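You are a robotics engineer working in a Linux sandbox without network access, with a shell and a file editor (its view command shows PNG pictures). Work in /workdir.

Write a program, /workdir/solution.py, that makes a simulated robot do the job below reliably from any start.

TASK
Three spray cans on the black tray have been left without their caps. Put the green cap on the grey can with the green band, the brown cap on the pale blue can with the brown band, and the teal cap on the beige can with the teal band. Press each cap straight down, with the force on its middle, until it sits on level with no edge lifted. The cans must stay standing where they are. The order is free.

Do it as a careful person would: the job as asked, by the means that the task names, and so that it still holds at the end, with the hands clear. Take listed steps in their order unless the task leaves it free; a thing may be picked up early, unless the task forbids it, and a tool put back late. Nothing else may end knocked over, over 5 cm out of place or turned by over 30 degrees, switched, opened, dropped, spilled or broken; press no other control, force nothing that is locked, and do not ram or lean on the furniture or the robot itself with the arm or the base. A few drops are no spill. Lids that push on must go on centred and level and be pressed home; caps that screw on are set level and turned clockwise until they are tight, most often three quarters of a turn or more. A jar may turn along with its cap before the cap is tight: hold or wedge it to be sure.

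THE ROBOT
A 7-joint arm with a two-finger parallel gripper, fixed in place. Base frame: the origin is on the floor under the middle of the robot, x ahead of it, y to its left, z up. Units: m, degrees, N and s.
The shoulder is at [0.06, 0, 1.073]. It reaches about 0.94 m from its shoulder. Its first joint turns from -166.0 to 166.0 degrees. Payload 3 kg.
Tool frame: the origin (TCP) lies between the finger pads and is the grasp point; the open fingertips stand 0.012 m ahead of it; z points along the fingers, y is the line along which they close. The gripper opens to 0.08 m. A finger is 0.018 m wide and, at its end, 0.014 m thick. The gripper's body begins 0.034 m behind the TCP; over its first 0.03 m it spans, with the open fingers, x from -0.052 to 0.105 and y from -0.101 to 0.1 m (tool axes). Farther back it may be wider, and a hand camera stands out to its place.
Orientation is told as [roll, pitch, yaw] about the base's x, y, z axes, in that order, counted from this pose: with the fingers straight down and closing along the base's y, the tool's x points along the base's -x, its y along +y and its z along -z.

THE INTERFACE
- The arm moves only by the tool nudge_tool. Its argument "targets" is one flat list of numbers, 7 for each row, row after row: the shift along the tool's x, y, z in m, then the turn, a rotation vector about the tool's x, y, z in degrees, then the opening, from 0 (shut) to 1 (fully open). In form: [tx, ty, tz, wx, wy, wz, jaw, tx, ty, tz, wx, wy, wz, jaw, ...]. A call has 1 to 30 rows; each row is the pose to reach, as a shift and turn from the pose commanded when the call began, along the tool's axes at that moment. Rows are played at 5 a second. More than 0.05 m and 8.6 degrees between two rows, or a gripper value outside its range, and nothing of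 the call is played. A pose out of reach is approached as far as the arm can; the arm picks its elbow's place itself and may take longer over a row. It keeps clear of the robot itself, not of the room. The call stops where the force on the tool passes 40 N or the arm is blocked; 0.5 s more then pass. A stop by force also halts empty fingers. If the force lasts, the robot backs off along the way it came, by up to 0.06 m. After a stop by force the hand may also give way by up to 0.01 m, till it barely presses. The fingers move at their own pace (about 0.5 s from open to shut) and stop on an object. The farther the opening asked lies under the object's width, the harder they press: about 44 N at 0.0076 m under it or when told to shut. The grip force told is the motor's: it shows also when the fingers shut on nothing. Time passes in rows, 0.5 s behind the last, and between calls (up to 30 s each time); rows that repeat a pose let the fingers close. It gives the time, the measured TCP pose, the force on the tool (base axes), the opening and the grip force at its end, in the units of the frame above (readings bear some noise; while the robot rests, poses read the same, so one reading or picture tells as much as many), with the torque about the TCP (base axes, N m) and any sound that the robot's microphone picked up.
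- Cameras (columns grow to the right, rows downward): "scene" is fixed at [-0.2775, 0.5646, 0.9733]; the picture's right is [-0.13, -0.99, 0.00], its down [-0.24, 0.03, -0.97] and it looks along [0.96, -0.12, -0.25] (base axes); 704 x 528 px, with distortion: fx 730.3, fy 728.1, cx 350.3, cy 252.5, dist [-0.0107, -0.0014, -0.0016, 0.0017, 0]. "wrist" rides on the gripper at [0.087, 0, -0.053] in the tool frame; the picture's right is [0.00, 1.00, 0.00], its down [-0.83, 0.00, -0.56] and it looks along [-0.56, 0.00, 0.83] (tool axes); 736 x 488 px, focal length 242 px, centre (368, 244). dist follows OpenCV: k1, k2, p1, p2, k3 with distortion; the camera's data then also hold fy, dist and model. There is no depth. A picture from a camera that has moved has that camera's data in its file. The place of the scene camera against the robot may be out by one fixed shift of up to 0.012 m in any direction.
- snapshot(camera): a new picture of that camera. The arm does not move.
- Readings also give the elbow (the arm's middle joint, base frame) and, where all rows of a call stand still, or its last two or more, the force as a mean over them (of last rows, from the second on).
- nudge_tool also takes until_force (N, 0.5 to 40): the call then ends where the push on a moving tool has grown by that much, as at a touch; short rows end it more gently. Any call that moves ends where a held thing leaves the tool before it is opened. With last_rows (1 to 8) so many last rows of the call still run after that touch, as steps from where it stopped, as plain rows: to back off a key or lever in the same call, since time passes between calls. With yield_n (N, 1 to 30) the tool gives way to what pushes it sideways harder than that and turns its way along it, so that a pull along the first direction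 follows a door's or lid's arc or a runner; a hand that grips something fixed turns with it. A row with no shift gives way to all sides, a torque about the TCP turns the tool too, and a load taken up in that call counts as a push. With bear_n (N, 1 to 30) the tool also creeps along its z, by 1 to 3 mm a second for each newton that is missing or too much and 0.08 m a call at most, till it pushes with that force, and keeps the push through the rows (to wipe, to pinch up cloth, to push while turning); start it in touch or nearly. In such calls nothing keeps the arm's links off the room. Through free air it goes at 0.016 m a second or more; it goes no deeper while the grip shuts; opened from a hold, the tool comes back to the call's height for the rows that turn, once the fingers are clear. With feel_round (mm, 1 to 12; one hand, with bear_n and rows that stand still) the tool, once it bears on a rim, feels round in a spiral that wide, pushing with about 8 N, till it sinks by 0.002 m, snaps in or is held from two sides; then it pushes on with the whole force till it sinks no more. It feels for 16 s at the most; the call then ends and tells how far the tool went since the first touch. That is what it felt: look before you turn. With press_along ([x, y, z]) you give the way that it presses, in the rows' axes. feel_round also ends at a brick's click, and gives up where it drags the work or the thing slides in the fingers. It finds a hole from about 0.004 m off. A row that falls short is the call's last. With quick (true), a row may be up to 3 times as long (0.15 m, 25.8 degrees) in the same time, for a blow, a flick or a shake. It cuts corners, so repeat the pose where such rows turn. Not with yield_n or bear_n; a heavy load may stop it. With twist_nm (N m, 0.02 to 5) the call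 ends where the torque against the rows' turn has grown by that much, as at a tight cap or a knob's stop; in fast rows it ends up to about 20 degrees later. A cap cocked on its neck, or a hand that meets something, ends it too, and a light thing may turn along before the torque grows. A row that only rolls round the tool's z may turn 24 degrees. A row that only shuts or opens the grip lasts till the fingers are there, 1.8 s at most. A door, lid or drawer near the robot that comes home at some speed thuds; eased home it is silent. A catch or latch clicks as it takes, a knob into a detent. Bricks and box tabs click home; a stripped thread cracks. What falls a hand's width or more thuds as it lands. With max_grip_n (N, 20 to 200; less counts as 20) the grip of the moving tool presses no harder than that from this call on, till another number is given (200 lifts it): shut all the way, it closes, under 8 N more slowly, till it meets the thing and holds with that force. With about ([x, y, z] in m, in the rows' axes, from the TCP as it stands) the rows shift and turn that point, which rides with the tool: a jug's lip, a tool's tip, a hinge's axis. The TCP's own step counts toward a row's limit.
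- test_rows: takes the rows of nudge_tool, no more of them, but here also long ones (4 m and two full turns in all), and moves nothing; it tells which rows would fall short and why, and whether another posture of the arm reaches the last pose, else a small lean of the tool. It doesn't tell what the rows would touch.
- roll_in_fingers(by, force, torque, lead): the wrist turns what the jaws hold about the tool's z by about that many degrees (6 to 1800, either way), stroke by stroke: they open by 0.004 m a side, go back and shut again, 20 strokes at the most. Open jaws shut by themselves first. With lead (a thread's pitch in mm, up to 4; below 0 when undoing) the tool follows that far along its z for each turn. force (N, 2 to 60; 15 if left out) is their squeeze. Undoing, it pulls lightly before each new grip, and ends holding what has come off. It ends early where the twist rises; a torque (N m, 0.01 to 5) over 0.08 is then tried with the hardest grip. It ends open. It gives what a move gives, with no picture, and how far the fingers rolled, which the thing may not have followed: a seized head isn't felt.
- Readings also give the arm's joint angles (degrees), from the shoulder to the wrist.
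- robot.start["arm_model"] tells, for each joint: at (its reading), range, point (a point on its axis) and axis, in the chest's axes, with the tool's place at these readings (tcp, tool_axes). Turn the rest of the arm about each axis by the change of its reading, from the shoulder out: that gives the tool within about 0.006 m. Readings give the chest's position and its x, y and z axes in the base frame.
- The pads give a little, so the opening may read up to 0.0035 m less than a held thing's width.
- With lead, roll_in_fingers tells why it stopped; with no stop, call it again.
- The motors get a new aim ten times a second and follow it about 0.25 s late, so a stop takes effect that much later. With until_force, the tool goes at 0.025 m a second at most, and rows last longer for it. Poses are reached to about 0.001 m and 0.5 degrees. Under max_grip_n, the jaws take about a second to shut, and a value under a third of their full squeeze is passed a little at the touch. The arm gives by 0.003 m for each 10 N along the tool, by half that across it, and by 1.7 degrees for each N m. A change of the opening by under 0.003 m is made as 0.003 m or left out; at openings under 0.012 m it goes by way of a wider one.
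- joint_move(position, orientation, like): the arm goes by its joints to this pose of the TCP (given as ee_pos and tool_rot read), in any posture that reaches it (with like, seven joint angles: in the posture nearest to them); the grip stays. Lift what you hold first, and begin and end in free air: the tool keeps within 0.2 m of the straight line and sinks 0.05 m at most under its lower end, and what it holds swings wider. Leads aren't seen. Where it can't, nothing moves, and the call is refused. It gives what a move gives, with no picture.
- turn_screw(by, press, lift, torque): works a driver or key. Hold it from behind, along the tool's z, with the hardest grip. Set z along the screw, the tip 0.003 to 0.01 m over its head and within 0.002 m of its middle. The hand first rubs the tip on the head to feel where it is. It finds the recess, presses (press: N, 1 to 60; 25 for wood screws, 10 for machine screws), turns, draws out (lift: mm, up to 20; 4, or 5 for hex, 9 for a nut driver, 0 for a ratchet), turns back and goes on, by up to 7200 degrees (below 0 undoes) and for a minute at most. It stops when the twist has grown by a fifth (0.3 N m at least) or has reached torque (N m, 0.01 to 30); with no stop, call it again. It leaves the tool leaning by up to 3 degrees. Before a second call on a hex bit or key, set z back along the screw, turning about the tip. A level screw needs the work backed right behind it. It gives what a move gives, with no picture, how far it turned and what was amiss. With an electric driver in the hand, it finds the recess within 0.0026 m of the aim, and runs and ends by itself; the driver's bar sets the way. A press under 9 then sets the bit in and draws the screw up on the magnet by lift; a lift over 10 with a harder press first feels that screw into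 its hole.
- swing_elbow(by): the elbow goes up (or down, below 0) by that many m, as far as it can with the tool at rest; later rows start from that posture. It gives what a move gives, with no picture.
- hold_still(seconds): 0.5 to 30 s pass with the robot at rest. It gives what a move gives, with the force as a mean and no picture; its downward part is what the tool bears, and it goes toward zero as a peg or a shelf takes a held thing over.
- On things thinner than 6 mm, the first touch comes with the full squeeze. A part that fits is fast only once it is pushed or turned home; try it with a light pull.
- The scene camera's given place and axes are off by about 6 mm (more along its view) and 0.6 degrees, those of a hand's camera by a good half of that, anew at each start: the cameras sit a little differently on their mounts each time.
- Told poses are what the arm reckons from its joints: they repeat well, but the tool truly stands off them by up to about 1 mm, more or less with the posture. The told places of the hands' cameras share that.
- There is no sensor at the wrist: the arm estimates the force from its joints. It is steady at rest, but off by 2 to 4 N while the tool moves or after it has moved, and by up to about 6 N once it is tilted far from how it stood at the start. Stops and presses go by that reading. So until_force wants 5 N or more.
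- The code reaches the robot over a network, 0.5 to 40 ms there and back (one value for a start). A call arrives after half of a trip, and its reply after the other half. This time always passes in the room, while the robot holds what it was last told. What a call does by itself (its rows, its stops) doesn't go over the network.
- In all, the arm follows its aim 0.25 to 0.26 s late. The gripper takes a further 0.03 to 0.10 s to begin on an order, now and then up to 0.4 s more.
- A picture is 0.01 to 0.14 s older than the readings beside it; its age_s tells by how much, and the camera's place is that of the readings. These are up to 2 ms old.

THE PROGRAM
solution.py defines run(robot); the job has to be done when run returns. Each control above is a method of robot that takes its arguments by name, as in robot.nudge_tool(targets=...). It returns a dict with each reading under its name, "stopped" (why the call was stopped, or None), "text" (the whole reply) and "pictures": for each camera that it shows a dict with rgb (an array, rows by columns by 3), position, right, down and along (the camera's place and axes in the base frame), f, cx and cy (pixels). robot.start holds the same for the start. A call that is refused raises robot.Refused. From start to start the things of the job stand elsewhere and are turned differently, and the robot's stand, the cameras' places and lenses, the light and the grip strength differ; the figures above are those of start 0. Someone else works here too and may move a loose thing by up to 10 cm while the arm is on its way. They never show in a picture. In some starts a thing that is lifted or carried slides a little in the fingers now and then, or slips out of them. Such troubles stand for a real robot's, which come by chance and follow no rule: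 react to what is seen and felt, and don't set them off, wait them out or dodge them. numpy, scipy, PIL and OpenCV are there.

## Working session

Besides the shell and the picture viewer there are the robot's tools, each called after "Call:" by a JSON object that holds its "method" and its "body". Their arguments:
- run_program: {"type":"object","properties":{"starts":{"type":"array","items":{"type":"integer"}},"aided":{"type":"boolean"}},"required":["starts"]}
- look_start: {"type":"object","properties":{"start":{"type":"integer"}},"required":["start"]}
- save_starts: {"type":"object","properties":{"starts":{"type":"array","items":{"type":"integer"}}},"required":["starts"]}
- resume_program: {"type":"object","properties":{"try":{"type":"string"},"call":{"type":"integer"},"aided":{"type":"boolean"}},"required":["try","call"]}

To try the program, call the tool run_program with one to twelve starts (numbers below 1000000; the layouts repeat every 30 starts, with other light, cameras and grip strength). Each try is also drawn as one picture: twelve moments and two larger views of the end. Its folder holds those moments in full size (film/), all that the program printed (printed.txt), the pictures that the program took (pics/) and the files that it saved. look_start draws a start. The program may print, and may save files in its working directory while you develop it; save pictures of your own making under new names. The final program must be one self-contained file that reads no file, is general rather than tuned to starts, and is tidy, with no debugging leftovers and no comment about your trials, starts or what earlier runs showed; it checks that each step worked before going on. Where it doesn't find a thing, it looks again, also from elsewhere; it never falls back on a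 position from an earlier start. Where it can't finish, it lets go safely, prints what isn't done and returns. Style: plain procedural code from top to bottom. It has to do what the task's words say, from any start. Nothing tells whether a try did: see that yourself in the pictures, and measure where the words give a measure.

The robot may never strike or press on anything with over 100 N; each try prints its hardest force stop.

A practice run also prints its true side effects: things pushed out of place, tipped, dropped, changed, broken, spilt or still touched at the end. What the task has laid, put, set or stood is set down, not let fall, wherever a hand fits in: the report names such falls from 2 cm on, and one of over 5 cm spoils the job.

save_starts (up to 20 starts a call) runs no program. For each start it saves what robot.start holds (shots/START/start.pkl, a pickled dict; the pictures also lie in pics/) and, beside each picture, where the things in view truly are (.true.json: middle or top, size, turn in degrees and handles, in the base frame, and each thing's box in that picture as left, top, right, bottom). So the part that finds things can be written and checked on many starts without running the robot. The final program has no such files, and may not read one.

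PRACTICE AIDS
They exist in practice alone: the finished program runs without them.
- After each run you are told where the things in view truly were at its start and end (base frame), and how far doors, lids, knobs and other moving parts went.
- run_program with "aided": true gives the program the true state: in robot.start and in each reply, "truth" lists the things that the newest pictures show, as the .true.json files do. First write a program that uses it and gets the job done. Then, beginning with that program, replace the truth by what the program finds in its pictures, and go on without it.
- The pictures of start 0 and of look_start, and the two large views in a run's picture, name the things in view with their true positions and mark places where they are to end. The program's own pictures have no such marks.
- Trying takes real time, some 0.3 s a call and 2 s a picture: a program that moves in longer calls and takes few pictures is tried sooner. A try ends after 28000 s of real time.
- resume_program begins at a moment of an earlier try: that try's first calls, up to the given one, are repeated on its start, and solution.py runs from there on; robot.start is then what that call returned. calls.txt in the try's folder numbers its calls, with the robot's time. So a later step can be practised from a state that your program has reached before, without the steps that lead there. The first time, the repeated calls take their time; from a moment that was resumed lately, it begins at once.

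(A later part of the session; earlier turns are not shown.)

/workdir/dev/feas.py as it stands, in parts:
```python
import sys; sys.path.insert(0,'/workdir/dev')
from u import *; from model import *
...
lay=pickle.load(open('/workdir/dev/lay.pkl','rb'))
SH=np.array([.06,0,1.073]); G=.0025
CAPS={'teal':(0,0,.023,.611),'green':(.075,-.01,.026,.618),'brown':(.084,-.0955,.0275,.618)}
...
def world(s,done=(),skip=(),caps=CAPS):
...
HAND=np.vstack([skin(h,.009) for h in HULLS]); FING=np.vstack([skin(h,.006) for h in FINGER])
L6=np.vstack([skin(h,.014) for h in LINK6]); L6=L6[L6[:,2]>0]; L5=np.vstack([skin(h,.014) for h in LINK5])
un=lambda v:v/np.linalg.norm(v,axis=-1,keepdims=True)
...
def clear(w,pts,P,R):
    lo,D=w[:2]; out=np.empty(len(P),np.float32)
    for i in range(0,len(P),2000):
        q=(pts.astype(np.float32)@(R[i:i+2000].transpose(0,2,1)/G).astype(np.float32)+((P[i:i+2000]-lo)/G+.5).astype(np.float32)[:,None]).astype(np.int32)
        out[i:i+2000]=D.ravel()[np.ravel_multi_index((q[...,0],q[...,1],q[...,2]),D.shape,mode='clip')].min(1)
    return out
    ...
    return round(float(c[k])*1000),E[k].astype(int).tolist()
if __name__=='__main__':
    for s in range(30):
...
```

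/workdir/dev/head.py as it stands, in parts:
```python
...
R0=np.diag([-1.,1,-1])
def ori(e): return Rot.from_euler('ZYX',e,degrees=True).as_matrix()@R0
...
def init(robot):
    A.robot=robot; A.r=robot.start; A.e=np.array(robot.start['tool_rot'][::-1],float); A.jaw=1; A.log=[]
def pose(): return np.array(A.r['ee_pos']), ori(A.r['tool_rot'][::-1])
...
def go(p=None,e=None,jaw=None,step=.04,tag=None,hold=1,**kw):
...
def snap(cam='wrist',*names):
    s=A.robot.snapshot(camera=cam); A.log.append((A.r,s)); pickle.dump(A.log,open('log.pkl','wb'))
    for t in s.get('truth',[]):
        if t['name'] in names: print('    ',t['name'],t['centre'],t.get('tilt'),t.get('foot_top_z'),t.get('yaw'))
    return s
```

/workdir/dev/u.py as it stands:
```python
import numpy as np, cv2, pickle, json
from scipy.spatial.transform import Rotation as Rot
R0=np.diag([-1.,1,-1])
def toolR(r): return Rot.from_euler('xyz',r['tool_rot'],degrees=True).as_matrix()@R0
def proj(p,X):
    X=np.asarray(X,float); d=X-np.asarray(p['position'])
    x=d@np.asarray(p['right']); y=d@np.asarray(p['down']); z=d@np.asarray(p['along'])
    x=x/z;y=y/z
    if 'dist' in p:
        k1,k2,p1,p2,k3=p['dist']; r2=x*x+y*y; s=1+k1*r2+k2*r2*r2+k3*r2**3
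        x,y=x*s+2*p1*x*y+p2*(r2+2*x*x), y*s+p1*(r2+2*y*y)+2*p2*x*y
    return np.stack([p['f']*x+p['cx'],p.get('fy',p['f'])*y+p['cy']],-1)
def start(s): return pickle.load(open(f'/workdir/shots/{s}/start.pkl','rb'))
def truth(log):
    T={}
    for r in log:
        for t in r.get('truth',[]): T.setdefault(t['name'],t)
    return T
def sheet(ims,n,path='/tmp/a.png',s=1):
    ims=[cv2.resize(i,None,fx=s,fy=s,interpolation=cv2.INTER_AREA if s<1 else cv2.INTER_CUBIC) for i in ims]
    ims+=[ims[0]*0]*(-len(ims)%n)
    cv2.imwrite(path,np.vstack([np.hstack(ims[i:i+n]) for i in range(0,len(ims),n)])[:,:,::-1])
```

```bash
cd /workdir; cat > dev/feas2.py <<'E'
import sys; sys.path.insert(0,'/workdir/dev')
import feas
from feas import *
def wrist(P,R):
    z=R[:,:,2]; P7=P-.207*z; f=un(P7-SH)
    for _ in range(4):
        a6=un(np.cross(f,z)); n=np.cross(z,a6); W=P7-.088*n
        d=np.linalg.norm(W-SH,axis=1); e=(W-SH)/d[:,None]
        up=un(np.array([0,0,1.])-e*e[:,2:]); b=np.arccos(np.clip((.3928**2+d*d-.3266**2)/(2*.3928*d),-1,1))[:,None]+.2116
        f=e*np.cos(b)-up*np.sin(b)
    return W,d,np.stack([n,a6,z],-1),np.stack([f,a6,np.cross(f,a6)],-1)
def signed(w):
    lo,D,t,M=w; D=np.where(D>0,D,G/2-ni.distance_transform_edt(D<0)*G).astype(np.float32); return lo,D,t,M
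TIP=FING[:,2]>0.0
def total(w,P,R,half,k=1,tipslack=0.):
    W,d,F6,F5=wrist(P,R); c=(.7185-d)*3+.01; y=R[:,:,1]*np.reshape(half,(-1,1))
    for pts,p,r,sl in ((HAND,P,R,0),(L6,W,F6,0),(L5,W,F5,0),(FING,P+y,R,tipslack),(FING*[1,-1,1],P-y,R,tipslack)):
        c=np.minimum(c,clear(w,pts[::k],p,r)+sl)
    return c
rng=np.random.default_rng(0)
def best(fn,lo,hi,n=3000):
    lo,hi=np.array(lo,float),np.array(hi,float); X=rng.uniform(lo,hi,(n,len(lo))); s=fn(X,4)
    X=X[np.argsort(-s)[:24]]; s=fn(X,1)
    for sg in (.06,.04,.03,.02,.01,.005):
        Y=np.clip(X[:,None]+rng.normal(size=(len(X),16,len(lo)))*sg*(hi-lo),lo,hi); t=fn(Y.reshape(-1,len(lo)),1).reshape(len(X),-1)
        j=t.argmax(1); i=np.arange(len(X)); b=t[i,j]>s; X[b]=Y[i,j][b]; s[b]=t[i,j][b]
        k=np.argsort(-s)[:max(6,len(X)*3//4)]; X,s=X[k],s[k]
    return s[0],X[0]
def rot(s,E): return Rot.from_euler('ZYX',E+[lay[s][0],0,0],degrees=True).as_matrix()@R0
def grasp(s,w,cap,roll=0,off=0):
    u,v,r,z=cap; p=w[2]+w[3]@[u,v,z-.002]
    def fn(X,k):
        R=rot(s,X[:,:3]); x=un(R[:,:,0]*[1,1,0]); lead=.012*(R[:,:,2]*x).sum(1)
        return np.minimum(total(w,p+x*(X[:,3]-lead*.5)[:,None],R,r+.005,k,.003),.015)-2e-5*abs(X[:,1])-1e-4*abs(X[:,2])-.1*abs(X[:,3])
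    c,x=best(fn,[-100,-50,-roll,-off],[260,50,roll,off]); return round(c*1000),np.round(x*[1,1,1,1000]).astype(int).tolist()
def touch(s,w,cap,d=(-1,0)):
    u,v,r,z=cap; p=w[2]+w[3]@[u-.006*d[0],v-.006*d[1],z]
    def fn(X,k):
        R=rot(s,X[:,:3]); half=abs(X[:,3]); sg=np.sign(X[:,3])
        low=np.c_[-.007*np.tanh(R[:,2,0]*20),sg*(half+.007)-.006*np.tanh(R[:,2,1]*20),.012+0*sg]
        c=total(w,p-np.einsum('nij,nj->ni',R,low),R,half,k,.003)
        other=(R[:,2,1]*sg>0)&(half<.028)
        return np.minimum(np.where(other,-.02,c),.015)-2e-5*np.hypot(X[:,1],X[:,2])
    c,x=best(fn,[-100,-45,-45,-.04],[260,45,45,.04],6000); return round(c*1000),np.round(x*[1,1,1,1000]).astype(int).tolist()
if __name__=='__main__':
  for s in map(int,sys.argv[1:]):
    for n in ('green','brown'):
      o=[]
      for done,skip in (((),()),((),('teal',)),(('teal',),())):
        w=signed(world(s,done,(n,)+skip))
        o.append('G %s P %s T %s'%(grasp(s,w,CAPS[n])[0],grasp(s,w,CAPS[n],10,.011),touch(s,w,CAPS[n])))
      print(s,n,' | '.join(o).replace(',',''),flush=True)
E
export OMP_NUM_THREADS=1 OPENBLAS_NUM_THREADS=1; (python3 dev/feas2.py 1 11 18 19 29 15 > /tmp/f1 &  python3 dev/feas2.py 23 5 13 14 20 28 > /tmp/f2; wait); cat /tmp/f1 /tmp/f2
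```

```text
1 green G -2 P (0 [172 21 -9 -7]) T (15 [233 17 8 38]) | G -2 P (0 [180 25 -6 -2]) T (15 [236 15 10 36]) | G -4 P (-3 [182 24 -10 -3]) T (15 [240 15 7 40])
1 brown G -3 P (-2 [180 24 -1 -5]) T (15 [160 24 1 -39]) | G -3 P (-3 [7 -26 3 5]) T (15 [149 20 -8 -40]) | G -3 P (-2 [182 23 -1 -5]) T (15 [156 23 -8 -40])
11 green G 3 P (6 [202 35 -5 -6]) T (15 [236 21 3 35]) | G 3 P (6 [22 -34 5 10]) T (15 [240 19 3 40]) | G -3 P (0 [208 35 -6 -10]) T (15 [243 19 4 38])
11 brown G -6 P (-2 [181 22 3 -9]) T (15 [234 20 4 39]) | G -6 P (-2 [184 23 2 -8]) T (15 [43 -21 0 -40]) | G -6 P (-3 [6 -20 0 11]) T (15 [222 24 -5 39])
18 green G 1 P (1 [18 -19 2 9]) T (15 [36 -19 4 -38]) | G 1 P (0 [199 28 0 -3]) T (15 [37 -18 0 -40]) | G -4 P (-2 [217 27 -1 -5]) T (14 [25 -23 11 -35])
18 brown G -12 P (-11 [154 24 -3 -4]) T (2 [185 26 -3 40]) | G -12 P (-11 [156 21 0 -11]) T (2 [169 27 -17 38]) | G -13 P (-12 [22 -26 -2 2]) T (2 [163 26 -22 40])
19 green G 3 P (6 [-6 -27 -7 9]) T (14 [163 27 7 -40]) | G 3 P (6 [-20 -30 2 4]) T (14 [251 27 1 40]) | G 1 P (5 [-14 -23 2 11]) T (14 [251 25 4 40])
19 brown G -5 P (-1 [0 -21 -7 11]) T (15 [59 -16 -8 -37]) | G -5 P (-2 [210 30 2 -3]) T (15 [41 -22 3 -38]) | G -5 P (-3 [3 -23 -2 6]) T (15 [248 6 12 40])
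29 green G -11 P (-3 [-19 -38 2 11]) T (14 [-6 -34 -20 40]) | G -11 P (-4 [-9 -39 -8 10]) T (14 [-14 -33 -13 40]) | G -12 P (-4 [-20 -42 -1 7]) T (12 [64 -30 3 -40])
29 brown G -5 P (-3 [215 33 3 -4]) T (14 [31 -25 6 -40]) | G -5 P (-3 [189 24 -2 -8]) T (15 [223 23 -2 40]) | G -5 P (-3 [190 23 -1 -9]) T (14 [215 28 -6 34])
15 green G 14 P (14 [47 -33 -2 -1]) T (15 [53 -19 3 -15]) | G 14 P (14 [40 -30 -2 0]) T (15 [59 -18 4 -25]) | G 13 P (13 [57 -18 -6 6]) T (15 [57 -17 1 -20])
15 brown G -1 P (2 [59 -32 -9 -5]) T (15 [-92 1 3 40]) | G -1 P (0 [61 -38 -8 0]) T (15 [257 0 3 40]) | G -1 P (2 [55 -27 -9 -7]) T (15 [89 -1 -3 -40])
23 green G 9 P (12 [3 -12 4 10]) T (15 [46 -10 2 -35]) | G 9 P (12 [8 -13 2 6]) T (15 [43 -9 2 -40]) | G 6 P (11 [32 -15 1 10]) T (15 [48 -10 -1 -36])
23 brown G -1 P (1 [235 27 10 10]) T (15 [56 -3 -6 -40]) | G -1 P (4 [54 -29 -10 -11]) T (15 [52 -10 1 -39]) | G -1 P (2 [56 -27 -10 -6]) T (15 [57 -9 -4 -34])
5 green G 8 P (13 [6 -11 0 10]) T (15 [240 22 -5 27]) | G 8 P (13 [5 -11 1 11]) T (15 [65 -22 4 -25]) | G 8 P (12 [58 -17 3 11]) T (15 [239 19 -12 40])
5 brown G 6 P (7 [89 -20 -7 6]) T (15 [151 0 0 -40]) | G 6 P (9 [58 -5 -9 -11]) T (15 [148 0 0 -36]) | G 6 P (7 [90 -15 -7 10]) T (15 [154 0 0 -38])
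13 green G 8 P (12 [-20 -6 9 11]) T (15 [239 17 -6 35]) | G 8 P (13 [61 -14 -2 11]) T (15 [239 14 4 33]) | G 8 P (12 [60 -15 0 9]) T (15 [238 15 5 34])
13 brown G 5 P (6 [91 -29 -10 -8]) T (15 [150 0 0 -38]) | G 6 P (9 [86 -26 -7 2]) T (15 [152 0 0 -34]) | G 6 P (8 [-94 25 6 -4]) T (15 [153 0 0 -36])
14 green G 11 P (13 [10 -14 1 6]) T (15 [34 -19 4 -36]) | G 11 P (13 [11 -15 2 5]) T (15 [29 -20 4 -31]) | G 6 P (12 [11 -10 5 10]) T (15 [31 -20 4 -40])
14 brown G -1 P (7 [57 -1 -8 -9]) T (15 [157 2 1 -40]) | G -1 P (0 [123 -3 -8 -5]) T (15 [163 4 0 -39]) | G -1 P (7 [55 -3 -9 -11]) T (15 [152 0 0 -36])
20 green G 9 P (13 [4 -11 0 11]) T (15 [236 14 -2 35]) | G 9 P (13 [4 -11 1 10]) T (15 [236 14 9 39]) | G 8 P (11 [60 -17 0 3]) T (15 [238 15 5 37])
20 brown G -1 P (3 [49 -6 -5 -10]) T (15 [150 0 0 -35]) | G -1 P (2 [53 -3 -7 -7]) T (15 [153 0 0 -36]) | G -1 P (2 [123 0 -10 -5]) T (15 [146 0 0 -40])
28 green G 11 P (13 [8 -12 0 9]) T (15 [235 12 7 39]) | G 11 P (13 [8 -11 -3 10]) T (15 [240 20 -10 31]) | G 11 P (13 [61 -16 -1 11]) T (14 [24 -24 13 -40])
28 brown G -1 P (2 [233 12 0 10]) T (15 [146 0 0 -39]) | G -1 P (9 [58 -2 -8 -11]) T (15 [141 0 0 -38]) | G -1 P (7 [59 2 -9 -7]) T (15 [148 0 0 -40])
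```

```bash
cd /workdir
cat dev/head.py > solution.py; cat >> solution.py <<'E'
def run(robot):
    init(robot)
    T={t['name']:t for t in robot.start['truth']}
    c=np.mean([T[n]['centre'] for n in('foot spray can','sheen spray can','dry shampoo can')],0)
    a=45 if c[1]>.35 else 0
    u=np.array([np.cos(np.radians(a)),np.sin(np.radians(a)),0]); v=np.array([-u[1],u[0],0])
    c=c+.075*u-.03*v; c[2]=.566
    a=np.degrees(np.arctan2(c[1],c[0]-.06))
    u=np.array([np.cos(np.radians(a)),np.sin(np.radians(a)),0]); v=np.array([-u[1],u[0],0])
    go(pose()[0]*[1,1,0]+[0,0,1.0])
    for az in (55,30,5):
        go([.06+.5*np.cos(np.radians(az)),.5*np.sin(np.radians(az)),1.0],[az,10,0]); snap()
    for du,dv,yaw,pitch in [(-.16,0,0,5),(-.07,-.09,0,0),(.03,-.12,90,20),(.11,-.1,170,20),(.12,0,180,20),(.08,.1,210,20),(-.05,.14,240,25),(-.04,0,180,30),(-.1,-.07,150,30)]:
        e=[a+yaw,pitch,0]; p=c+du*u+dv*v-ori(e)@[.087,0,-.053]; p[2]=.566+.275
        go(p,e); snap()
        if np.linalg.norm(pose()[0]-p)>.003: print('short',du,dv)
E
```

```text
(no output)
```

Call:
{"method": "run_program", "body": {"starts": [0,2,5,8,13,14,18,19,23,26], "aided": true}}

```text
start 0: the program ran to its end; ended at 31 s after 25 calls; force stops 0; side effects: none; picture: runs/008_start0/film.png
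truly, at the start (base frame, m): foot spray can middle [0.334, 0.657, 0.649], turned -175.0 degrees; sheen spray can middle [0.424, 0.485, 0.644], turned -110.0 degrees; dry shampoo can middle [0.371, 0.578, 0.643], turned -38.0 degrees; sheen spray can button middle [0.424, 0.485, 0.73], slid to -0.0 (shut 0.0, open 0.003); cistern lid middle [1.022, 0.247, 0.825], turned -45.0 degrees; dry shampoo can button middle [0.371, 0.578, 0.727], slid to -0.0 (shut 0.0, open 0.003); toilet roll middle [0.747, 0.574, 0.601], turned 45.0 degrees; flush lever middle [1.016, 0.095, 0.754], turned to -0.0 degrees (shut 0.0, open 40.0); sheen spray can cap middle [0.554, 0.604, 0.592], turned 45.0 degrees
truly, at the end (base frame, m): foot spray can middle [0.334, 0.657, 0.649], turned -175.0 degrees; sheen spray can middle [0.424, 0.485, 0.644], turned -110.0 degrees; dry shampoo can middle [0.371, 0.578, 0.643], turned -38.0 degrees; sheen spray can button middle [0.424, 0.485, 0.73], slid to -0.0 (shut 0.0, open 0.003); dry shampoo can button middle [0.371, 0.578, 0.727], slid to -0.0 (shut 0.0, open 0.003); foot spray can button middle [0.334, 0.657, 0.74], slid to -0.0 (shut 0.0, open 0.003); dry shampoo can cap middle [0.428, 0.612, 0.588], turned 45.0 degrees; foam cleanser bottle pump middle [0.517, 0.721, 0.731], slid to -0.0 (shut 0.0, open 0.014); sheen spray can cap middle [0.554, 0.604, 0.592], turned 45.0 degrees; body oil spray spray button middle [0.581, 0.722, 0.764], slid to -0.0 (shut 0.0, open 0.005); foot spray can cap middle [0.488, 0.658, 0.592], turned 45.0 degrees; sun lotion bottle flip lid middle [0.479, 0.764, 0.747], turned to -0.0 degrees (shut 0.0, open 150.0); leave-in spray spray button middle [0.628, 0.695, 0.759], slid to -0.0 (shut 0.0, open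 0.005); toothbrush middle [0.282, 0.727, 0.664], turned 12.0 degrees; foam cleanser bottle middle [0.52, 0.721, 0.634], turned -85.0 degrees; toothbrush middle [0.304, 0.751, 0.664], turned 85.0 degrees
truly, parts that move: sheen spray can button slides from 0 (shut) to 3 (open) mm: -0 at the start, -0 to -0 on the way, -0 at the end; dry shampoo can button slides from 0 (shut) to 3 (open) mm: -0 at the start, -0 to -0 on the way, -0 at the end; flush lever turns from 0 (shut) to 40 (open) degrees: -0 at the start, -0 to -0 on the way, -0 at the end; foot spray can button slides from 0 (shut) to 3 (open) mm: -0 at the start, -0 to -0 on the way, -0 at the end; foam cleanser bottle pump slides from 0 (shut) to 14 (open) mm: -0 at the start, -0 to -0 on the way, -0 at the end; sun lotion bottle flip lid turns from 0 (shut) to 150 (open) degrees: -0 at the start, -0 to -0 on the way, -0 at the end; body oil spray spray button slides from 0 (shut) to 5 (open) mm: -0 at the start, -0 to -0 on the way, -0 at the end; leave-in spray spray button slides from 0 (shut) to 5 (open) mm: -0 at the start, -0 to -0 on the way, -0 at the end

start 2: the program ran to its end; ended at 29 s after 25 calls; force stops 0; side effects: none; picture: runs/008_start2/film.png
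truly, at the start (base frame, m): foot spray can middle [0.314, 0.643, 0.649], turned 65.0 degrees; sheen spray can middle [0.446, 0.45, 0.644], turned 37.0 degrees; dry shampoo can middle [0.376, 0.566, 0.643], turned -120.0 degrees; sheen spray can button middle [0.446, 0.45, 0.73], slid to -0.0 (shut 0.0, open 0.003); dry shampoo can button middle [0.376, 0.566, 0.727], slid to -0.0 (shut 0.0, open 0.003); foot spray can button middle [0.314, 0.643, 0.74], slid to -0.0 (shut 0.0, open 0.003); toothbrush middle [0.318, 0.691, 0.664], turned 12.0 degrees; dental floss box middle [0.227, 0.626, 0.583], turned 47.0 degrees; toothbrush middle [0.287, 0.705, 0.664], turned -60.0 degrees; dry shampoo can cap middle [0.463, 0.576, 0.588], turned 45.0 degrees; toothbrush middle [0.339, 0.716, 0.664], turned 85.0 degrees; toothbrush middle [0.291, 0.737, 0.664], turned -131.0 degrees
truly, at the end (base frame, m): foot spray can middle [0.314, 0.643, 0.649], turned 65.0 degrees; sheen spray can middle [0.446, 0.45, 0.644], turned 37.0 degrees; dry shampoo can middle [0.376, 0.566, 0.643], turned -120.0 degrees; sheen spray can button middle [0.446, 0.45, 0.73], slid to -0.0 (shut 0.0, open 0.003); dry shampoo can button middle [0.376, 0.566, 0.727], slid to -0.0 (shut 0.0, open 0.003); foot spray can button middle [0.314, 0.643, 0.74], slid to -0.0 (shut 0.0, open 0.003); dry shampoo can cap middle [0.463, 0.576, 0.588], turned 45.0 degrees; foam cleanser bottle pump middle [0.552, 0.686, 0.731], slid to -0.0 (shut 0.0, open 0.014); toothbrush middle [0.318, 0.691, 0.664], turned 12.0 degrees; sun lotion bottle flip lid middle [0.514, 0.729, 0.747], turned to -0.0 degrees (shut 0.0, open 150.0); foot spray can cap middle [0.523, 0.622, 0.592], turned 45.0 degrees; sheen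 spray can cap middle [0.59, 0.568, 0.592], turned 45.0 degrees; body oil spray spray button middle [0.617, 0.686, 0.764], slid to -0.0 (shut 0.0, open 0.005); toothbrush middle [0.339, 0.716, 0.664], turned 85.0 degrees; toothbrush middle [0.287, 0.705, 0.664], turned -60.0 degrees; leave-in spray spray button middle [0.664, 0.659, 0.759], slid to -0.0 (shut 0.0, open 0.005)
truly, parts that move: sheen spray can button slides from 0 (shut) to 3 (open) mm: -0 at the start, -0 to -0 on the way, -0 at the end; dry shampoo can button slides from 0 (shut) to 3 (open) mm: -0 at the start, -0 to -0 on the way, -0 at the end; foot spray can button slides from 0 (shut) to 3 (open) mm: -0 at the start, -0 to -0 on the way, -0 at the end; foam cleanser bottle pump slides from 0 (shut) to 14 (open) mm: -0 at the start, -0 to -0 on the way, -0 at the end; sun lotion bottle flip lid turns from 0 (shut) to 150 (open) degrees: -0 at the start, -0 to -0 on the way, -0 at the end; body oil spray spray button slides from 0 (shut) to 5 (open) mm: -0 at the start, -0 to -0 on the way, -0 at the end; face mist bottle spray button slides from 0 (shut) to 5 (open) mm: -0 at the start, -0 to -0 on the way, -0 at the end; leave-in spray spray button slides from 0 (shut) to 5 (open) mm: -0 at the start, -0 to -0 on the way, -0 at the end

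start 5: the program ran to its end; ended at 32 s after 25 calls; force stops 0; side effects: none; picture: runs/008_start5/film.png
truly, at the start (base frame, m): foot spray can middle [0.311, 0.644, 0.649], turned -111.0 degrees; sheen spray can middle [0.447, 0.519, 0.644], turned -160.0 degrees; dry shampoo can middle [0.336, 0.569, 0.643], turned 45.0 degrees; basin tap lever middle [-0.283, 0.826, 0.914], turned to -0.0 degrees (shut 0.0, open 26.0); rinsing cup middle [-0.362, 0.747, 0.868], turned 45.0 degrees; basin tap heat collar middle [-0.279, 0.835, 0.889], turned to 0.0 degrees (shut -45.0, open 45.0); face wash bottle middle [-0.156, 0.954, 0.92], turned 77.0 degrees; face wash bottle pump middle [-0.15, 0.952, 1.048], slid to -0.0 (shut 0.0, open 0.014)
truly, at the end (base frame, m): foot spray can middle [0.311, 0.644, 0.649], turned -111.0 degrees; sheen spray can middle [0.447, 0.519, 0.644], turned -160.0 degrees; dry shampoo can middle [0.336, 0.569, 0.643], turned 45.0 degrees; sheen spray can button middle [0.447, 0.519, 0.73], slid to -0.0 (shut 0.0, open 0.003); dry shampoo can button middle [0.336, 0.569, 0.727], slid to -0.0 (shut 0.0, open 0.003); foot spray can button middle [0.311, 0.644, 0.74], slid to -0.0 (shut 0.0, open 0.003); dry shampoo can cap middle [0.428, 0.612, 0.588], turned 45.0 degrees; foam cleanser bottle pump middle [0.517, 0.721, 0.731], slid to -0.0 (shut 0.0, open 0.014); sheen spray can cap middle [0.554, 0.604, 0.592], turned 45.0 degrees; foot spray can cap middle [0.488, 0.658, 0.592], turned 45.0 degrees; body oil spray spray button middle [0.581, 0.722, 0.764], slid to -0.0 (shut 0.0, open 0.005); sun lotion bottle flip lid middle [0.479, 0.764, 0.747], turned to -0.0 degrees (shut 0.0, open 150.0); leave-in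 spray spray button middle [0.629, 0.694, 0.759], slid to -0.0 (shut 0.0, open 0.005); toothbrush middle [0.282, 0.727, 0.664], turned 12.0 degrees; toothbrush middle [0.304, 0.751, 0.664], turned 85.0 degrees; setting spray can cap middle [0.434, 0.797, 0.719], turned 5.0 degrees
truly, parts that move: basin tap lever turns from 0 (shut) to 26 (open) degrees: -0 at the start, -0 to -0 on the way, -0 at the end; basin tap heat collar turns from -45 (shut) to 45 (open) degrees: 0 at the start, 0 to 0 on the way, 0 at the end; face wash bottle pump slides from 0 (shut) to 14 (open) mm: -0 at the start, -0 to -0 on the way, -0 at the end; sheen spray can button slides from 0 (shut) to 3 (open) mm: -0 at the start, -0 to -0 on the way, -0 at the end; dry shampoo can button slides from 0 (shut) to 3 (open) mm: -0 at the start, -0 to -0 on the way, -0 at the end; foot spray can button slides from 0 (shut) to 3 (open) mm: -0 at the start, -0 to -0 on the way, -0 at the end; foam cleanser bottle pump slides from 0 (shut) to 14 (open) mm: -0 at the start, -0 to -0 on the way, -0 at the end; sun lotion bottle flip lid turns from 0 (shut) to 150 (open) degrees: -0 at the start, -0 to -0 on the way, -0 at the end

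start 8: the program ran to its end; ended at 27 s after 25 calls; force stops 0; side effects: none; picture: runs/008_start8/film.png
truly, at the start (base frame, m): foot spray can middle [0.677, 0.283, 0.649], turned 20.0 degrees; sheen spray can middle [0.643, 0.045, 0.644], turned 39.0 degrees; dry shampoo can middle [0.673, 0.2, 0.643], turned 138.0 degrees; foot spray can button middle [0.677, 0.283, 0.74], slid to -0.0 (shut 0.0, open 0.003); dry shampoo can button middle [0.673, 0.2, 0.727], slid to -0.0 (shut 0.0, open 0.003); toothbrush middle [0.701, 0.345, 0.664], turned -105.0 degrees; toothbrush middle [0.714, 0.314, 0.664], turned -33.0 degrees; toothbrush middle [0.726, 0.366, 0.664], turned -176.0 degrees; dental floss box middle [0.603, 0.332, 0.583], turned 2.0 degrees; toothbrush middle [0.746, 0.316, 0.664], turned 40.0 degrees; sheen spray can button middle [0.643, 0.045, 0.73], slid to -0.0 (shut 0.0, open 0.003); toothbrush middle [0.754, 0.348, 0.664], turned 112.0 degrees; face mist bottle spray button middle [0.812, 0.345, 0.724], slid to -0.0 (shut 0.0, open 0.005); toothbrush mug middle [0.728, 0.338, 0.622], turned 0.0 degrees
truly, at the end (base frame, m): foot spray can middle [0.677, 0.283, 0.649], turned 20.0 degrees; sheen spray can middle [0.643, 0.045, 0.644], turned 39.0 degrees; dry shampoo can middle [0.673, 0.2, 0.643], turned 138.0 degrees; sheen spray can button middle [0.643, 0.045, 0.73], slid to -0.0 (shut 0.0, open 0.003); dry shampoo can button middle [0.673, 0.2, 0.727], slid to -0.0 (shut 0.0, open 0.003); foot spray can button middle [0.677, 0.283, 0.74], slid to -0.0 (shut 0.0, open 0.003); dry shampoo can cap middle [0.735, 0.13, 0.588], turned 0.0 degrees; foam cleanser bottle pump middle [0.875, 0.145, 0.731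], slid to -0.0 (shut 0.0, open 0.014); sun lotion bottle flip lid middle [0.879, 0.202, 0.747], turned to -0.0 degrees (shut 0.0, open 150.0); toothbrush middle [0.714, 0.314, 0.664], turned -33.0 degrees; foot spray can cap middle [0.81, 0.12, 0.592], turned 0.0 degrees; sheen spray can cap middle [0.819, 0.035, 0.592], turned 0.0 degrees; body oil spray spray button middle [0.921, 0.099, 0.764], slid to -0.0 (shut 0.0, open 0.005); toothbrush middle [0.746, 0.316, 0.664], turned 40.0 degrees; toothbrush middle [0.701, 0.345, 0.664], turned -105.0 degrees; leave-in spray spray button middle [0.936, 0.047, 0.759], slid to -0.0 (shut 0.0, open 0.005)
truly, parts that move: foot spray can button slides from 0 (shut) to 3 (open) mm: -0 at the start, -0 to -0 on the way, -0 at the end; dry shampoo can button slides from 0 (shut) to 3 (open) mm: -0 at the start, -0 to -0 on the way, -0 at the end; sheen spray can button slides from 0 (shut) to 3 (open) mm: -0 at the start, -0 to -0 on the way, -0 at the end; face mist bottle spray button slides from 0 (shut) to 5 (open) mm: -0 at the start, -0 to -0 on the way, -0 at the end; basin tap lever turns from 0 (shut) to 26 (open) degrees: -0 at the start, -0 to -0 on the way, -0 at the end; basin tap heat collar turns from -45 (shut) to 45 (open) degrees: 0 at the start, 0 to 0 on the way, 0 at the end; foam cleanser bottle pump slides from 0 (shut) to 14 (open) mm: -0 at the start, -0 to -0 on the way, -0 at the end; body oil spray spray button slides from 0 (shut) to 5 (open) mm: -0 at the start, -0 to -0 on the way, -0 at the end

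start 13: the program ran to its end; ended at 29 s after 25 calls; force stops 0; side effects: none; picture: runs/008_start13/film.png
truly, at the start (base frame, m): foot spray can middle [0.314, 0.643, 0.649], turned 65.0 degrees; sheen spray can middle [0.477, 0.494, 0.644], turned -145.0 degrees; dry shampoo can middle [0.352, 0.555, 0.643], turned -56.0 degrees; sheen spray can button middle [0.477, 0.494, 0.73], slid to -0.0 (shut 0.0, open 0.003); dry shampoo can button middle [0.352, 0.555, 0.727], slid to -0.0 (shut 0.0, open 0.003); foot spray can button middle [0.314, 0.643, 0.74], slid to -0.0 (shut 0.0, open 0.003); dry shampoo can cap middle [0.463, 0.576, 0.588], turned 45.0 degrees; sheen spray can cap middle [0.59, 0.568, 0.592], turned 45.0 degrees; foam cleanser bottle pump middle [0.552, 0.686, 0.731], slid to -0.0 (shut 0.0, open 0.014); leave-in spray spray button middle [0.664, 0.659, 0.759], slid to -0.0 (shut 0.0, open 0.005); body oil spray spray button middle [0.617, 0.686, 0.764], slid to -0.0 (shut 0.0, open 0.005); foot spray can cap middle [0.523, 0.622, 0.592], turned 45.0 degrees
truly, at the end (base frame, m): foot spray can middle [0.314, 0.643, 0.649], turned 65.0 degrees; sheen spray can middle [0.477, 0.494, 0.644], turned -145.0 degrees; dry shampoo can middle [0.352, 0.555, 0.643], turned -56.0 degrees; sheen spray can button middle [0.477, 0.494, 0.73], slid to -0.0 (shut 0.0, open 0.003); dry shampoo can button middle [0.352, 0.555, 0.727], slid to -0.0 (shut 0.0, open 0.003); foot spray can button middle [0.314, 0.643, 0.74], slid to -0.0 (shut 0.0, open 0.003); dry shampoo can cap middle [0.463, 0.576, 0.588], turned 45.0 degrees; foam cleanser bottle pump middle [0.552, 0.686, 0.731], slid to -0.0 (shut 0.0, open 0.014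); sun lotion bottle flip lid middle [0.514, 0.729, 0.747], turned to -0.0 degrees (shut 0.0, open 150.0); toothbrush middle [0.318, 0.691, 0.664], turned 12.0 degrees; foot spray can cap middle [0.523, 0.622, 0.592], turned 45.0 degrees; sheen spray can cap middle [0.59, 0.568, 0.592], turned 45.0 degrees; body oil spray spray button middle [0.617, 0.686, 0.764], slid to -0.0 (shut 0.0, open 0.005); toothbrush middle [0.339, 0.716, 0.664], turned 85.0 degrees; toothbrush middle [0.287, 0.705, 0.664], turned -60.0 degrees; setting spray can cap middle [0.47, 0.761, 0.719], turned 5.0 degrees
truly, parts that move: sheen spray can button slides from 0 (shut) to 3 (open) mm: -0 at the start, -0 to -0 on the way, -0 at the end; dry shampoo can button slides from 0 (shut) to 3 (open) mm: -0 at the start, -0 to -0 on the way, -0 at the end; foot spray can button slides from 0 (shut) to 3 (open) mm: -0 at the start, -0 to -0 on the way, -0 at the end; foam cleanser bottle pump slides from 0 (shut) to 14 (open) mm: -0 at the start, -0 to -0 on the way, -0 at the end; leave-in spray spray button slides from 0 (shut) to 5 (open) mm: -0 at the start, -0 to -0 on the way, -0 at the end; body oil spray spray button slides from 0 (shut) to 5 (open) mm: -0 at the start, -0 to -0 on the way, -0 at the end; sun lotion bottle flip lid turns from 0 (shut) to 150 (open) degrees: -0 at the start, -0 to -0 on the way, -0 at the end; face mist bottle spray button slides from 0 (shut) to 5 (open) mm: -0 at the start, -0 to -0 on the way, -0 at the end

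start 14: the program ran to its end; ended at 29 s after 25 calls; force stops 0; side effects: none; picture: runs/008_start14/film.png
truly, at the start (base frame, m): foot spray can middle [0.314, 0.643, 0.649], turned 65.0 degrees; sheen spray can middle [0.516, 0.495, 0.644], turned -61.0 degrees; dry shampoo can middle [0.383, 0.565, 0.643], turned -35.0 degrees; sheen spray can button middle [0.516, 0.495, 0.73], slid to -0.0 (shut 0.0, open 0.003); dry shampoo can button middle [0.383, 0.565, 0.727], slid to -0.0 (shut 0.0, open 0.003); foot spray can button middle [0.314, 0.643, 0.74], slid to -0.0 (shut 0.0, open 0.003); dry shampoo can cap middle [0.463, 0.576, 0.588], turned 45.0 degrees; sheen spray can cap middle [0.59, 0.568, 0.592], turned 45.0 degrees; foam cleanser bottle pump middle [0.552, 0.686, 0.731], slid to -0.0 (shut 0.0, open 0.014); foot spray can cap middle [0.523, 0.622, 0.592], turned 45.0 degrees; toothbrush middle [0.318, 0.691, 0.664], turned 12.0 degrees; body oil spray spray button middle [0.617, 0.686, 0.764], slid to -0.0 (shut 0.0, open 0.005); sun lotion bottle flip lid middle [0.514, 0.729, 0.747], turned to -0.0 degrees (shut 0.0, open 150.0); leave-in spray spray button middle [0.664, 0.659, 0.759], slid to -0.0 (shut 0.0, open 0.005); toothbrush middle [0.287, 0.705, 0.664], turned -60.0 degrees; toothbrush middle [0.339, 0.716, 0.664], turned 85.0 degrees
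truly, at the end (base frame, m): foot spray can middle [0.314, 0.643, 0.649], turned 65.0 degrees; sheen spray can middle [0.516, 0.495, 0.644], turned -61.0 degrees; dry shampoo can middle [0.383, 0.565, 0.643], turned -35.0 degrees; sheen spray can button middle [0.516, 0.495, 0.73], slid to -0.0 (shut 0.0, open 0.003); dry shampoo can button middle [0.383, 0.565, 0.727], slid to -0.0 (shut 0.0, open 0.003); foot spray can button middle [0.314, 0.643, 0.74], slid to -0.0 (shut 0.0, open 0.003); dry shampoo can cap middle [0.463, 0.576, 0.588], turned 45.0 degrees; foam cleanser bottle pump middle [0.552, 0.686, 0.731], slid to -0.0 (shut 0.0, open 0.014); sun lotion bottle flip lid middle [0.514, 0.729, 0.747], turned to -0.0 degrees (shut 0.0, open 150.0); body oil spray spray button middle [0.617, 0.686, 0.764], slid to -0.0 (shut 0.0, open 0.005); foot spray can cap middle [0.523, 0.622, 0.592], turned 45.0 degrees; sheen spray can cap middle [0.59, 0.568, 0.592], turned 45.0 degrees; toothbrush middle [0.318, 0.691, 0.664], turned 12.0 degrees; leave-in spray spray button middle [0.664, 0.659, 0.759], slid to -0.0 (shut 0.0, open 0.005); toothbrush middle [0.339, 0.716, 0.664], turned 85.0 degrees; setting spray can cap middle [0.47, 0.761, 0.719], turned 5.0 degrees
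truly, parts that move: sheen spray can button slides from 0 (shut) to 3 (open) mm: -0 at the start, -0 to -0 on the way, -0 at the end; dry shampoo can button slides from 0 (shut) to 3 (open) mm: -0 at the start, -0 to -0 on the way, -0 at the end; foot spray can button slides from 0 (shut) to 3 (open) mm: -0 at the start, -0 to -0 on the way, -0 at the end; foam cleanser bottle pump slides from 0 (shut) to 14 (open) mm: -0 at the start, -0 to -0 on the way, -0 at the end; body oil spray spray button slides from 0 (shut) to 5 (open) mm: -0 at the start, -0 to -0 on the way, -0 at the end; sun lotion bottle flip lid turns from 0 (shut) to 150 (open) degrees: -0 at the start, -0 to -0 on the way, -0 at the end; leave-in spray spray button slides from 0 (shut) to 5 (open) mm: -0 at the start, -0 to -0 on the way, -0 at the end; face mist bottle spray button slides from 0 (shut) to 5 (open) mm: -0 at the start, -0 to -0 on the way, -0 at the end

start 18: the program crashed; ended at 15 s after 14 calls; force stops 0; side effects: none; picture: runs/008_start18/film.png
truly, at the start (base frame, m): foot spray can middle [0.386, 0.61, 0.649], turned -126.0 degrees; sheen spray can middle [0.59, 0.498, 0.644], turned 173.0 degrees; dry shampoo can middle [0.465, 0.541, 0.643], turned -113.0 degrees; sheen spray can button middle [0.59, 0.498, 0.73], slid to -0.0 (shut 0.0, open 0.003)
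truly, at the end (base frame, m): foot spray can middle [0.386, 0.61, 0.649], turned -126.0 degrees; sheen spray can middle [0.59, 0.498, 0.644], turned 173.0 degrees; dry shampoo can middle [0.465, 0.541, 0.643], turned -113.0 degrees; sheen spray can button middle [0.59, 0.498, 0.73], slid to -0.0 (shut 0.0, open 0.003); body oil spray spray button middle [0.687, 0.686, 0.764], slid to -0.0 (shut 0.0, open 0.005); leave-in spray spray button middle [0.735, 0.659, 0.759], slid to -0.0 (shut 0.0, open 0.005); foam cleanser bottle pump middle [0.623, 0.686, 0.731], slid to -0.0 (shut 0.0, open 0.014); dry shampoo can button middle [0.465, 0.541, 0.727], slid to -0.0 (shut 0.0, open 0.003); sun lotion bottle flip lid middle [0.585, 0.729, 0.747], turned to -0.0 degrees (shut 0.0, open 150.0); sheen spray can cap middle [0.66, 0.568, 0.592], turned 45.0 degrees; body oil spray middle [0.687, 0.686, 0.658], turned 35.0 degrees; leave-in spray middle [0.735, 0.659, 0.656], turned -115.0 degrees; foot spray can cap middle [0.594, 0.622, 0.592], turned 45.0 degrees; foam cleanser bottle middle [0.626, 0.686, 0.634], turned -85.0 degrees; setting spray can cap middle [0.54, 0.761, 0.719], turned 5.0 degrees; dry shampoo can cap middle [0.534, 0.576, 0.588], turned 45.0 degrees
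truly, parts that move: sheen spray can button slides from 0 (shut) to 3 (open) mm: -0 at the start, -0 to -0 on the way, -0 at the end; dry shampoo can button slides from 0 (shut) to 3 (open) mm: -0 at the start, -0 to -0 on the way, -0 at the end; foot spray can button slides from 0 (shut) to 3 (open) mm: -0 at the start, -0 to -0 on the way, -0 at the end; foam cleanser bottle pump slides from 0 (shut) to 14 (open) mm: -0 at the start, -0 to -0 on the way, -0 at the end; sun lotion bottle flip lid turns from 0 (shut) to 150 (open) degrees: -0 at the start, -0 to -0 on the way, -0 at the end; body oil spray spray button slides from 0 (shut) to 5 (open) mm: -0 at the start, -0 to -0 on the way, -0 at the end; leave-in spray spray button slides from 0 (shut) to 5 (open) mm: -0 at the start, -0 to -0 on the way, -0 at the end
short 0.03 -0.12
Traceback (most recent call last):
  File "solution.py", line 43, in run
    go(p,e); snap()
    ~~^^^^^
  File "solution.py", line 20, in go
    A.r=A.robot.nudge_tool(targets=[float(x) for x in rows],**kw)
        ~~~~~~~~~~~~~~~~~~^^^^^^^^^^^^^^^^^^^^^^^^^^^^^^^^^^^^^^^
Refused: row 1 steps farther than a row can; nothing moved

start 19: the program crashed; ended at 17 s after 14 calls; force stops 0; side effects: none; picture: runs/008_start19/film.png
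truly, at the start (base frame, m): foot spray can middle [0.349, 0.678, 0.649], turned 65.0 degrees; sheen spray can middle [0.484, 0.475, 0.644], turned -81.0 degrees; dry shampoo can middle [0.429, 0.646, 0.643], turned 94.0 degrees; rinsing cup middle [-0.291, 0.747, 0.868], turned 45.0 degrees; basin tap lever middle [-0.213, 0.826, 0.914], turned to -0.0 degrees (shut 0.0, open 26.0); basin tap heat collar middle [-0.209, 0.835, 0.889], turned to 0.0 degrees (shut -45.0, open 45.0); foot spray can button middle [0.349, 0.678, 0.74], slid to -0.0 (shut 0.0, open 0.003); dental floss box middle [0.262, 0.661, 0.583], turned 47.0 degrees
truly, at the end (base frame, m): foot spray can middle [0.349, 0.678, 0.649], turned 65.0 degrees; sheen spray can middle [0.484, 0.475, 0.644], turned -81.0 degrees; dry shampoo can middle [0.429, 0.646, 0.643], turned 94.0 degrees; foam cleanser bottle pump middle [0.587, 0.721, 0.731], slid to -0.0 (shut 0.0, open 0.014); body oil spray spray button middle [0.652, 0.722, 0.764], slid to -0.0 (shut 0.0, open 0.005); dry shampoo can button middle [0.429, 0.646, 0.727], slid to -0.0 (shut 0.0, open 0.003); sheen spray can button middle [0.484, 0.475, 0.73], slid to -0.0 (shut 0.0, open 0.003); sun lotion bottle flip lid middle [0.549, 0.764, 0.747], turned to -0.0 degrees (shut 0.0, open 150.0); setting spray can cap middle [0.505, 0.797, 0.719], turned 5.0 degrees; body oil spray middle [0.652, 0.722, 0.658], turned 35.0 degrees; foam cleanser bottle middle [0.59, 0.721, 0.634], turned -85.0 degrees; sheen spray can cap middle [0.625, 0.604, 0.592], turned 45.0 degrees; foot spray can cap middle [0.559, 0.658, 0.592], turned 45.0 degrees; leave-in spray middle [0.699, 0.695, 0.656], turned -115.0 degrees; foot spray can button middle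 [0.349, 0.678, 0.74], slid to -0.0 (shut 0.0, open 0.003); sun lotion bottle middle [0.549, 0.764, 0.654], turned -5.0 degrees
truly, parts that move: basin tap lever turns from 0 (shut) to 26 (open) degrees: -0 at the start, -0 to -0 on the way, -0 at the end; basin tap heat collar turns from -45 (shut) to 45 (open) degrees: 0 at the start, 0 to 0 on the way, 0 at the end; foot spray can button slides from 0 (shut) to 3 (open) mm: -0 at the start, -0 to -0 on the way, -0 at the end; sheen spray can button slides from 0 (shut) to 3 (open) mm: -0 at the start, -0 to -0 on the way, -0 at the end; dry shampoo can button slides from 0 (shut) to 3 (open) mm: -0 at the start, -0 to -0 on the way, -0 at the end; foam cleanser bottle pump slides from 0 (shut) to 14 (open) mm: -0 at the start, -0 to -0 on the way, -0 at the end; sun lotion bottle flip lid turns from 0 (shut) to 150 (open) degrees: -0 at the start, -0 to -0 on the way, -0 at the end; body oil spray spray button slides from 0 (shut) to 5 (open) mm: -0 at the start, -0 to -0 on the way, -0 at the end
short 0.03 -0.12
Traceback (most recent call last):
  File "solution.py", line 43, in run
    go(p,e); snap()
    ~~^^^^^
  File "solution.py", line 20, in go
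    A.r=A.robot.nudge_tool(targets=[float(x) for x in rows],**kw)
        ~~~~~~~~~~~~~~~~~~^^^^^^^^^^^^^^^^^^^^^^^^^^^^^^^^^^^^^^^
Refused: row 1 steps farther than a row can; nothing moved

start 23: the program ran to its end; ended at 27 s after 25 calls; force stops 0; side effects: none; picture: runs/008_start23/film.png
truly, at the start (base frame, m): foot spray can middle [0.709, 0.181, 0.649], turned 169.0 degrees; sheen spray can middle [0.693, 0.014, 0.644], turned -69.0 degrees; dry shampoo can middle [0.682, 0.1, 0.643], turned -111.0 degrees; foot spray can button middle [0.709, 0.181, 0.74], slid to -0.0 (shut 0.0, open 0.003); dry shampoo can button middle [0.682, 0.1, 0.727], slid to -0.0 (shut 0.0, open 0.003); sheen spray can button middle [0.693, 0.014, 0.73], slid to -0.0 (shut 0.0, open 0.003); toothbrush middle [0.751, 0.295, 0.664], turned -105.0 degrees; toothbrush middle [0.764, 0.264, 0.664], turned -33.0 degrees; toothbrush middle [0.776, 0.316, 0.664], turned -176.0 degrees; toothbrush middle [0.796, 0.266, 0.664], turned 40.0 degrees; dental floss box middle [0.653, 0.282, 0.583], turned 2.0 degrees; toothbrush middle [0.804, 0.298, 0.664], turned 112.0 degrees; face mist bottle spray button middle [0.862, 0.295, 0.724], slid to -0.0 (shut 0.0, open 0.005); toothbrush mug middle [0.778, 0.288, 0.622], turned 0.0 degrees
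truly, at the end (base frame, m): foot spray can middle [0.709, 0.181, 0.649], turned 169.0 degrees; sheen spray can middle [0.693, 0.014, 0.644], turned -69.0 degrees; dry shampoo can middle [0.682, 0.1, 0.643], turned -111.0 degrees; sheen spray can button middle [0.693, 0.014, 0.73], slid to -0.0 (shut 0.0, open 0.003); dry shampoo can button middle [0.682, 0.1, 0.727], slid to -0.0 (shut 0.0, open 0.003); foot spray can button middle [0.709, 0.181, 0.74], slid to -0.0 (shut 0.0, open 0.003); dry shampoo can cap middle [0.785, 0.08, 0.588], turned 0.0 degrees; foam cleanser bottle pump middle [0.925, 0.095, 0.731], slid to -0.0 (shut 0.0, open 0.014); toothbrush middle [0.764, 0.264, 0.664], turned -33.0 degrees; foot spray can cap middle [0.86, 0.07, 0.592], turned 0.0 degrees; sheen spray can cap middle [0.869, -0.015, 0.592], turned 0.0 degrees; sun lotion bottle flip lid middle [0.929, 0.152, 0.747], turned to -0.0 degrees (shut 0.0, open 150.0); body oil spray spray button middle [0.971, 0.049, 0.764], slid to -0.0 (shut 0.0, open 0.005); toothbrush middle [0.796, 0.266, 0.664], turned 40.0 degrees; toothbrush middle [0.751, 0.295, 0.664], turned -105.0 degrees; leave-in spray spray button middle [0.986, -0.003, 0.759], slid to -0.0 (shut 0.0, open 0.005)
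truly, parts that move: foot spray can button slides from 0 (shut) to 3 (open) mm: -0 at the start, -0 to -0 on the way, -0 at the end; dry shampoo can button slides from 0 (shut) to 3 (open) mm: -0 at the start, -0 to -0 on the way, -0 at the end; sheen spray can button slides from 0 (shut) to 3 (open) mm: -0 at the start, -0 to -0 on the way, -0 at the end; face mist bottle spray button slides from 0 (shut) to 5 (open) mm: -0 at the start, -0 to -0 on the way, -0 at the end; basin tap lever turns from 0 (shut) to 26 (open) degrees: -0 at the start, -0 to -0 on the way, -0 at the end; basin tap heat collar turns from -45 (shut) to 45 (open) degrees: 0 at the start, 0 to 0 on the way, 0 at the end; foam cleanser bottle pump slides from 0 (shut) to 14 (open) mm: -0 at the start, -0 to -0 on the way, -0 at the end; sun lotion bottle flip lid turns from 0 (shut) to 150 (open) degrees: -0 at the start, -0 to -0 on the way, -0 at the end

start 26: the program ran to its end; ended at 28 s after 25 calls; force stops 0; side effects: none; picture: runs/008_start26/film.png
truly, at the start (base frame, m): foot spray can middle [0.655, 0.182, 0.649], turned -172.0 degrees; sheen spray can middle [0.648, 0.005, 0.644], turned 12.0 degrees; dry shampoo can middle [0.559, 0.099, 0.643], turned 21.0 degrees; sheen spray can button middle [0.648, 0.005, 0.73], slid to -0.0 (shut 0.0, open 0.003); dry shampoo can button middle [0.559, 0.099, 0.727], slid to -0.0 (shut 0.0, open 0.003); foot spray can button middle [0.655, 0.182, 0.74], slid to -0.0 (shut 0.0, open 0.003)
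truly, at the end (base frame, m): foot spray can middle [0.655, 0.182, 0.649], turned -172.0 degrees; sheen spray can middle [0.648, 0.005, 0.644], turned 12.0 degrees; dry shampoo can middle [0.559, 0.099, 0.643], turned 21.0 degrees; sheen spray can button middle [0.648, 0.005, 0.73], slid to -0.0 (shut 0.0, open 0.003); dry shampoo can button middle [0.559, 0.099, 0.727], slid to -0.0 (shut 0.0, open 0.003); foot spray can button middle [0.655, 0.182, 0.74], slid to -0.0 (shut 0.0, open 0.003); dry shampoo can cap middle [0.685, 0.08, 0.588], turned 0.0 degrees; foam cleanser bottle pump middle [0.825, 0.095, 0.731], slid to -0.0 (shut 0.0, open 0.014); sheen spray can cap middle [0.769, -0.015, 0.592], turned 0.0 degrees; foot spray can cap middle [0.76, 0.07, 0.592], turned 0.0 degrees; sun lotion bottle flip lid middle [0.829, 0.152, 0.747], turned to -0.0 degrees (shut 0.0, open 150.0); body oil spray spray button middle [0.871, 0.049, 0.764], slid to -0.0 (shut 0.0, open 0.005); toothbrush middle [0.664, 0.264, 0.664], turned -33.0 degrees; leave-in spray spray button middle [0.886, -0.003, 0.759], slid to -0.0 (shut 0.0, open 0.005); toothbrush middle [0.696, 0.266, 0.664], turned 40.0 degrees; toothbrush middle [0.651, 0.295, 0.664], turned -105.0 degrees
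truly, parts that move: sheen spray can button slides from 0 (shut) to 3 (open) mm: -0 at the start, -0 to -0 on the way, -0 at the end; dry shampoo can button slides from 0 (shut) to 3 (open) mm: -0 at the start, -0 to -0 on the way, -0 at the end; foot spray can button slides from 0 (shut) to 3 (open) mm: -0 at the start, -0 to -0 on the way, -0 at the end; basin tap lever turns from 0 (shut) to 26 (open) degrees: -0 at the start, -0 to -0 on the way, -0 at the end; basin tap heat collar turns from -45 (shut) to 45 (open) degrees: 0 at the start, 0 to 0 on the way, 0 at the end; face wash bottle pump slides from 0 (shut) to 14 (open) mm: -0 at the start, -0 to -0 on the way, -0 at the end; face mist bottle spray button slides from 0 (shut) to 5 (open) mm: -0 at the start, -0 to -0 on the way, -0 at the end; sun lotion bottle flip lid turns from 0 (shut) to 150 (open) degrees: -0 at the start, -0 to -0 on the way, -0 at the end
```

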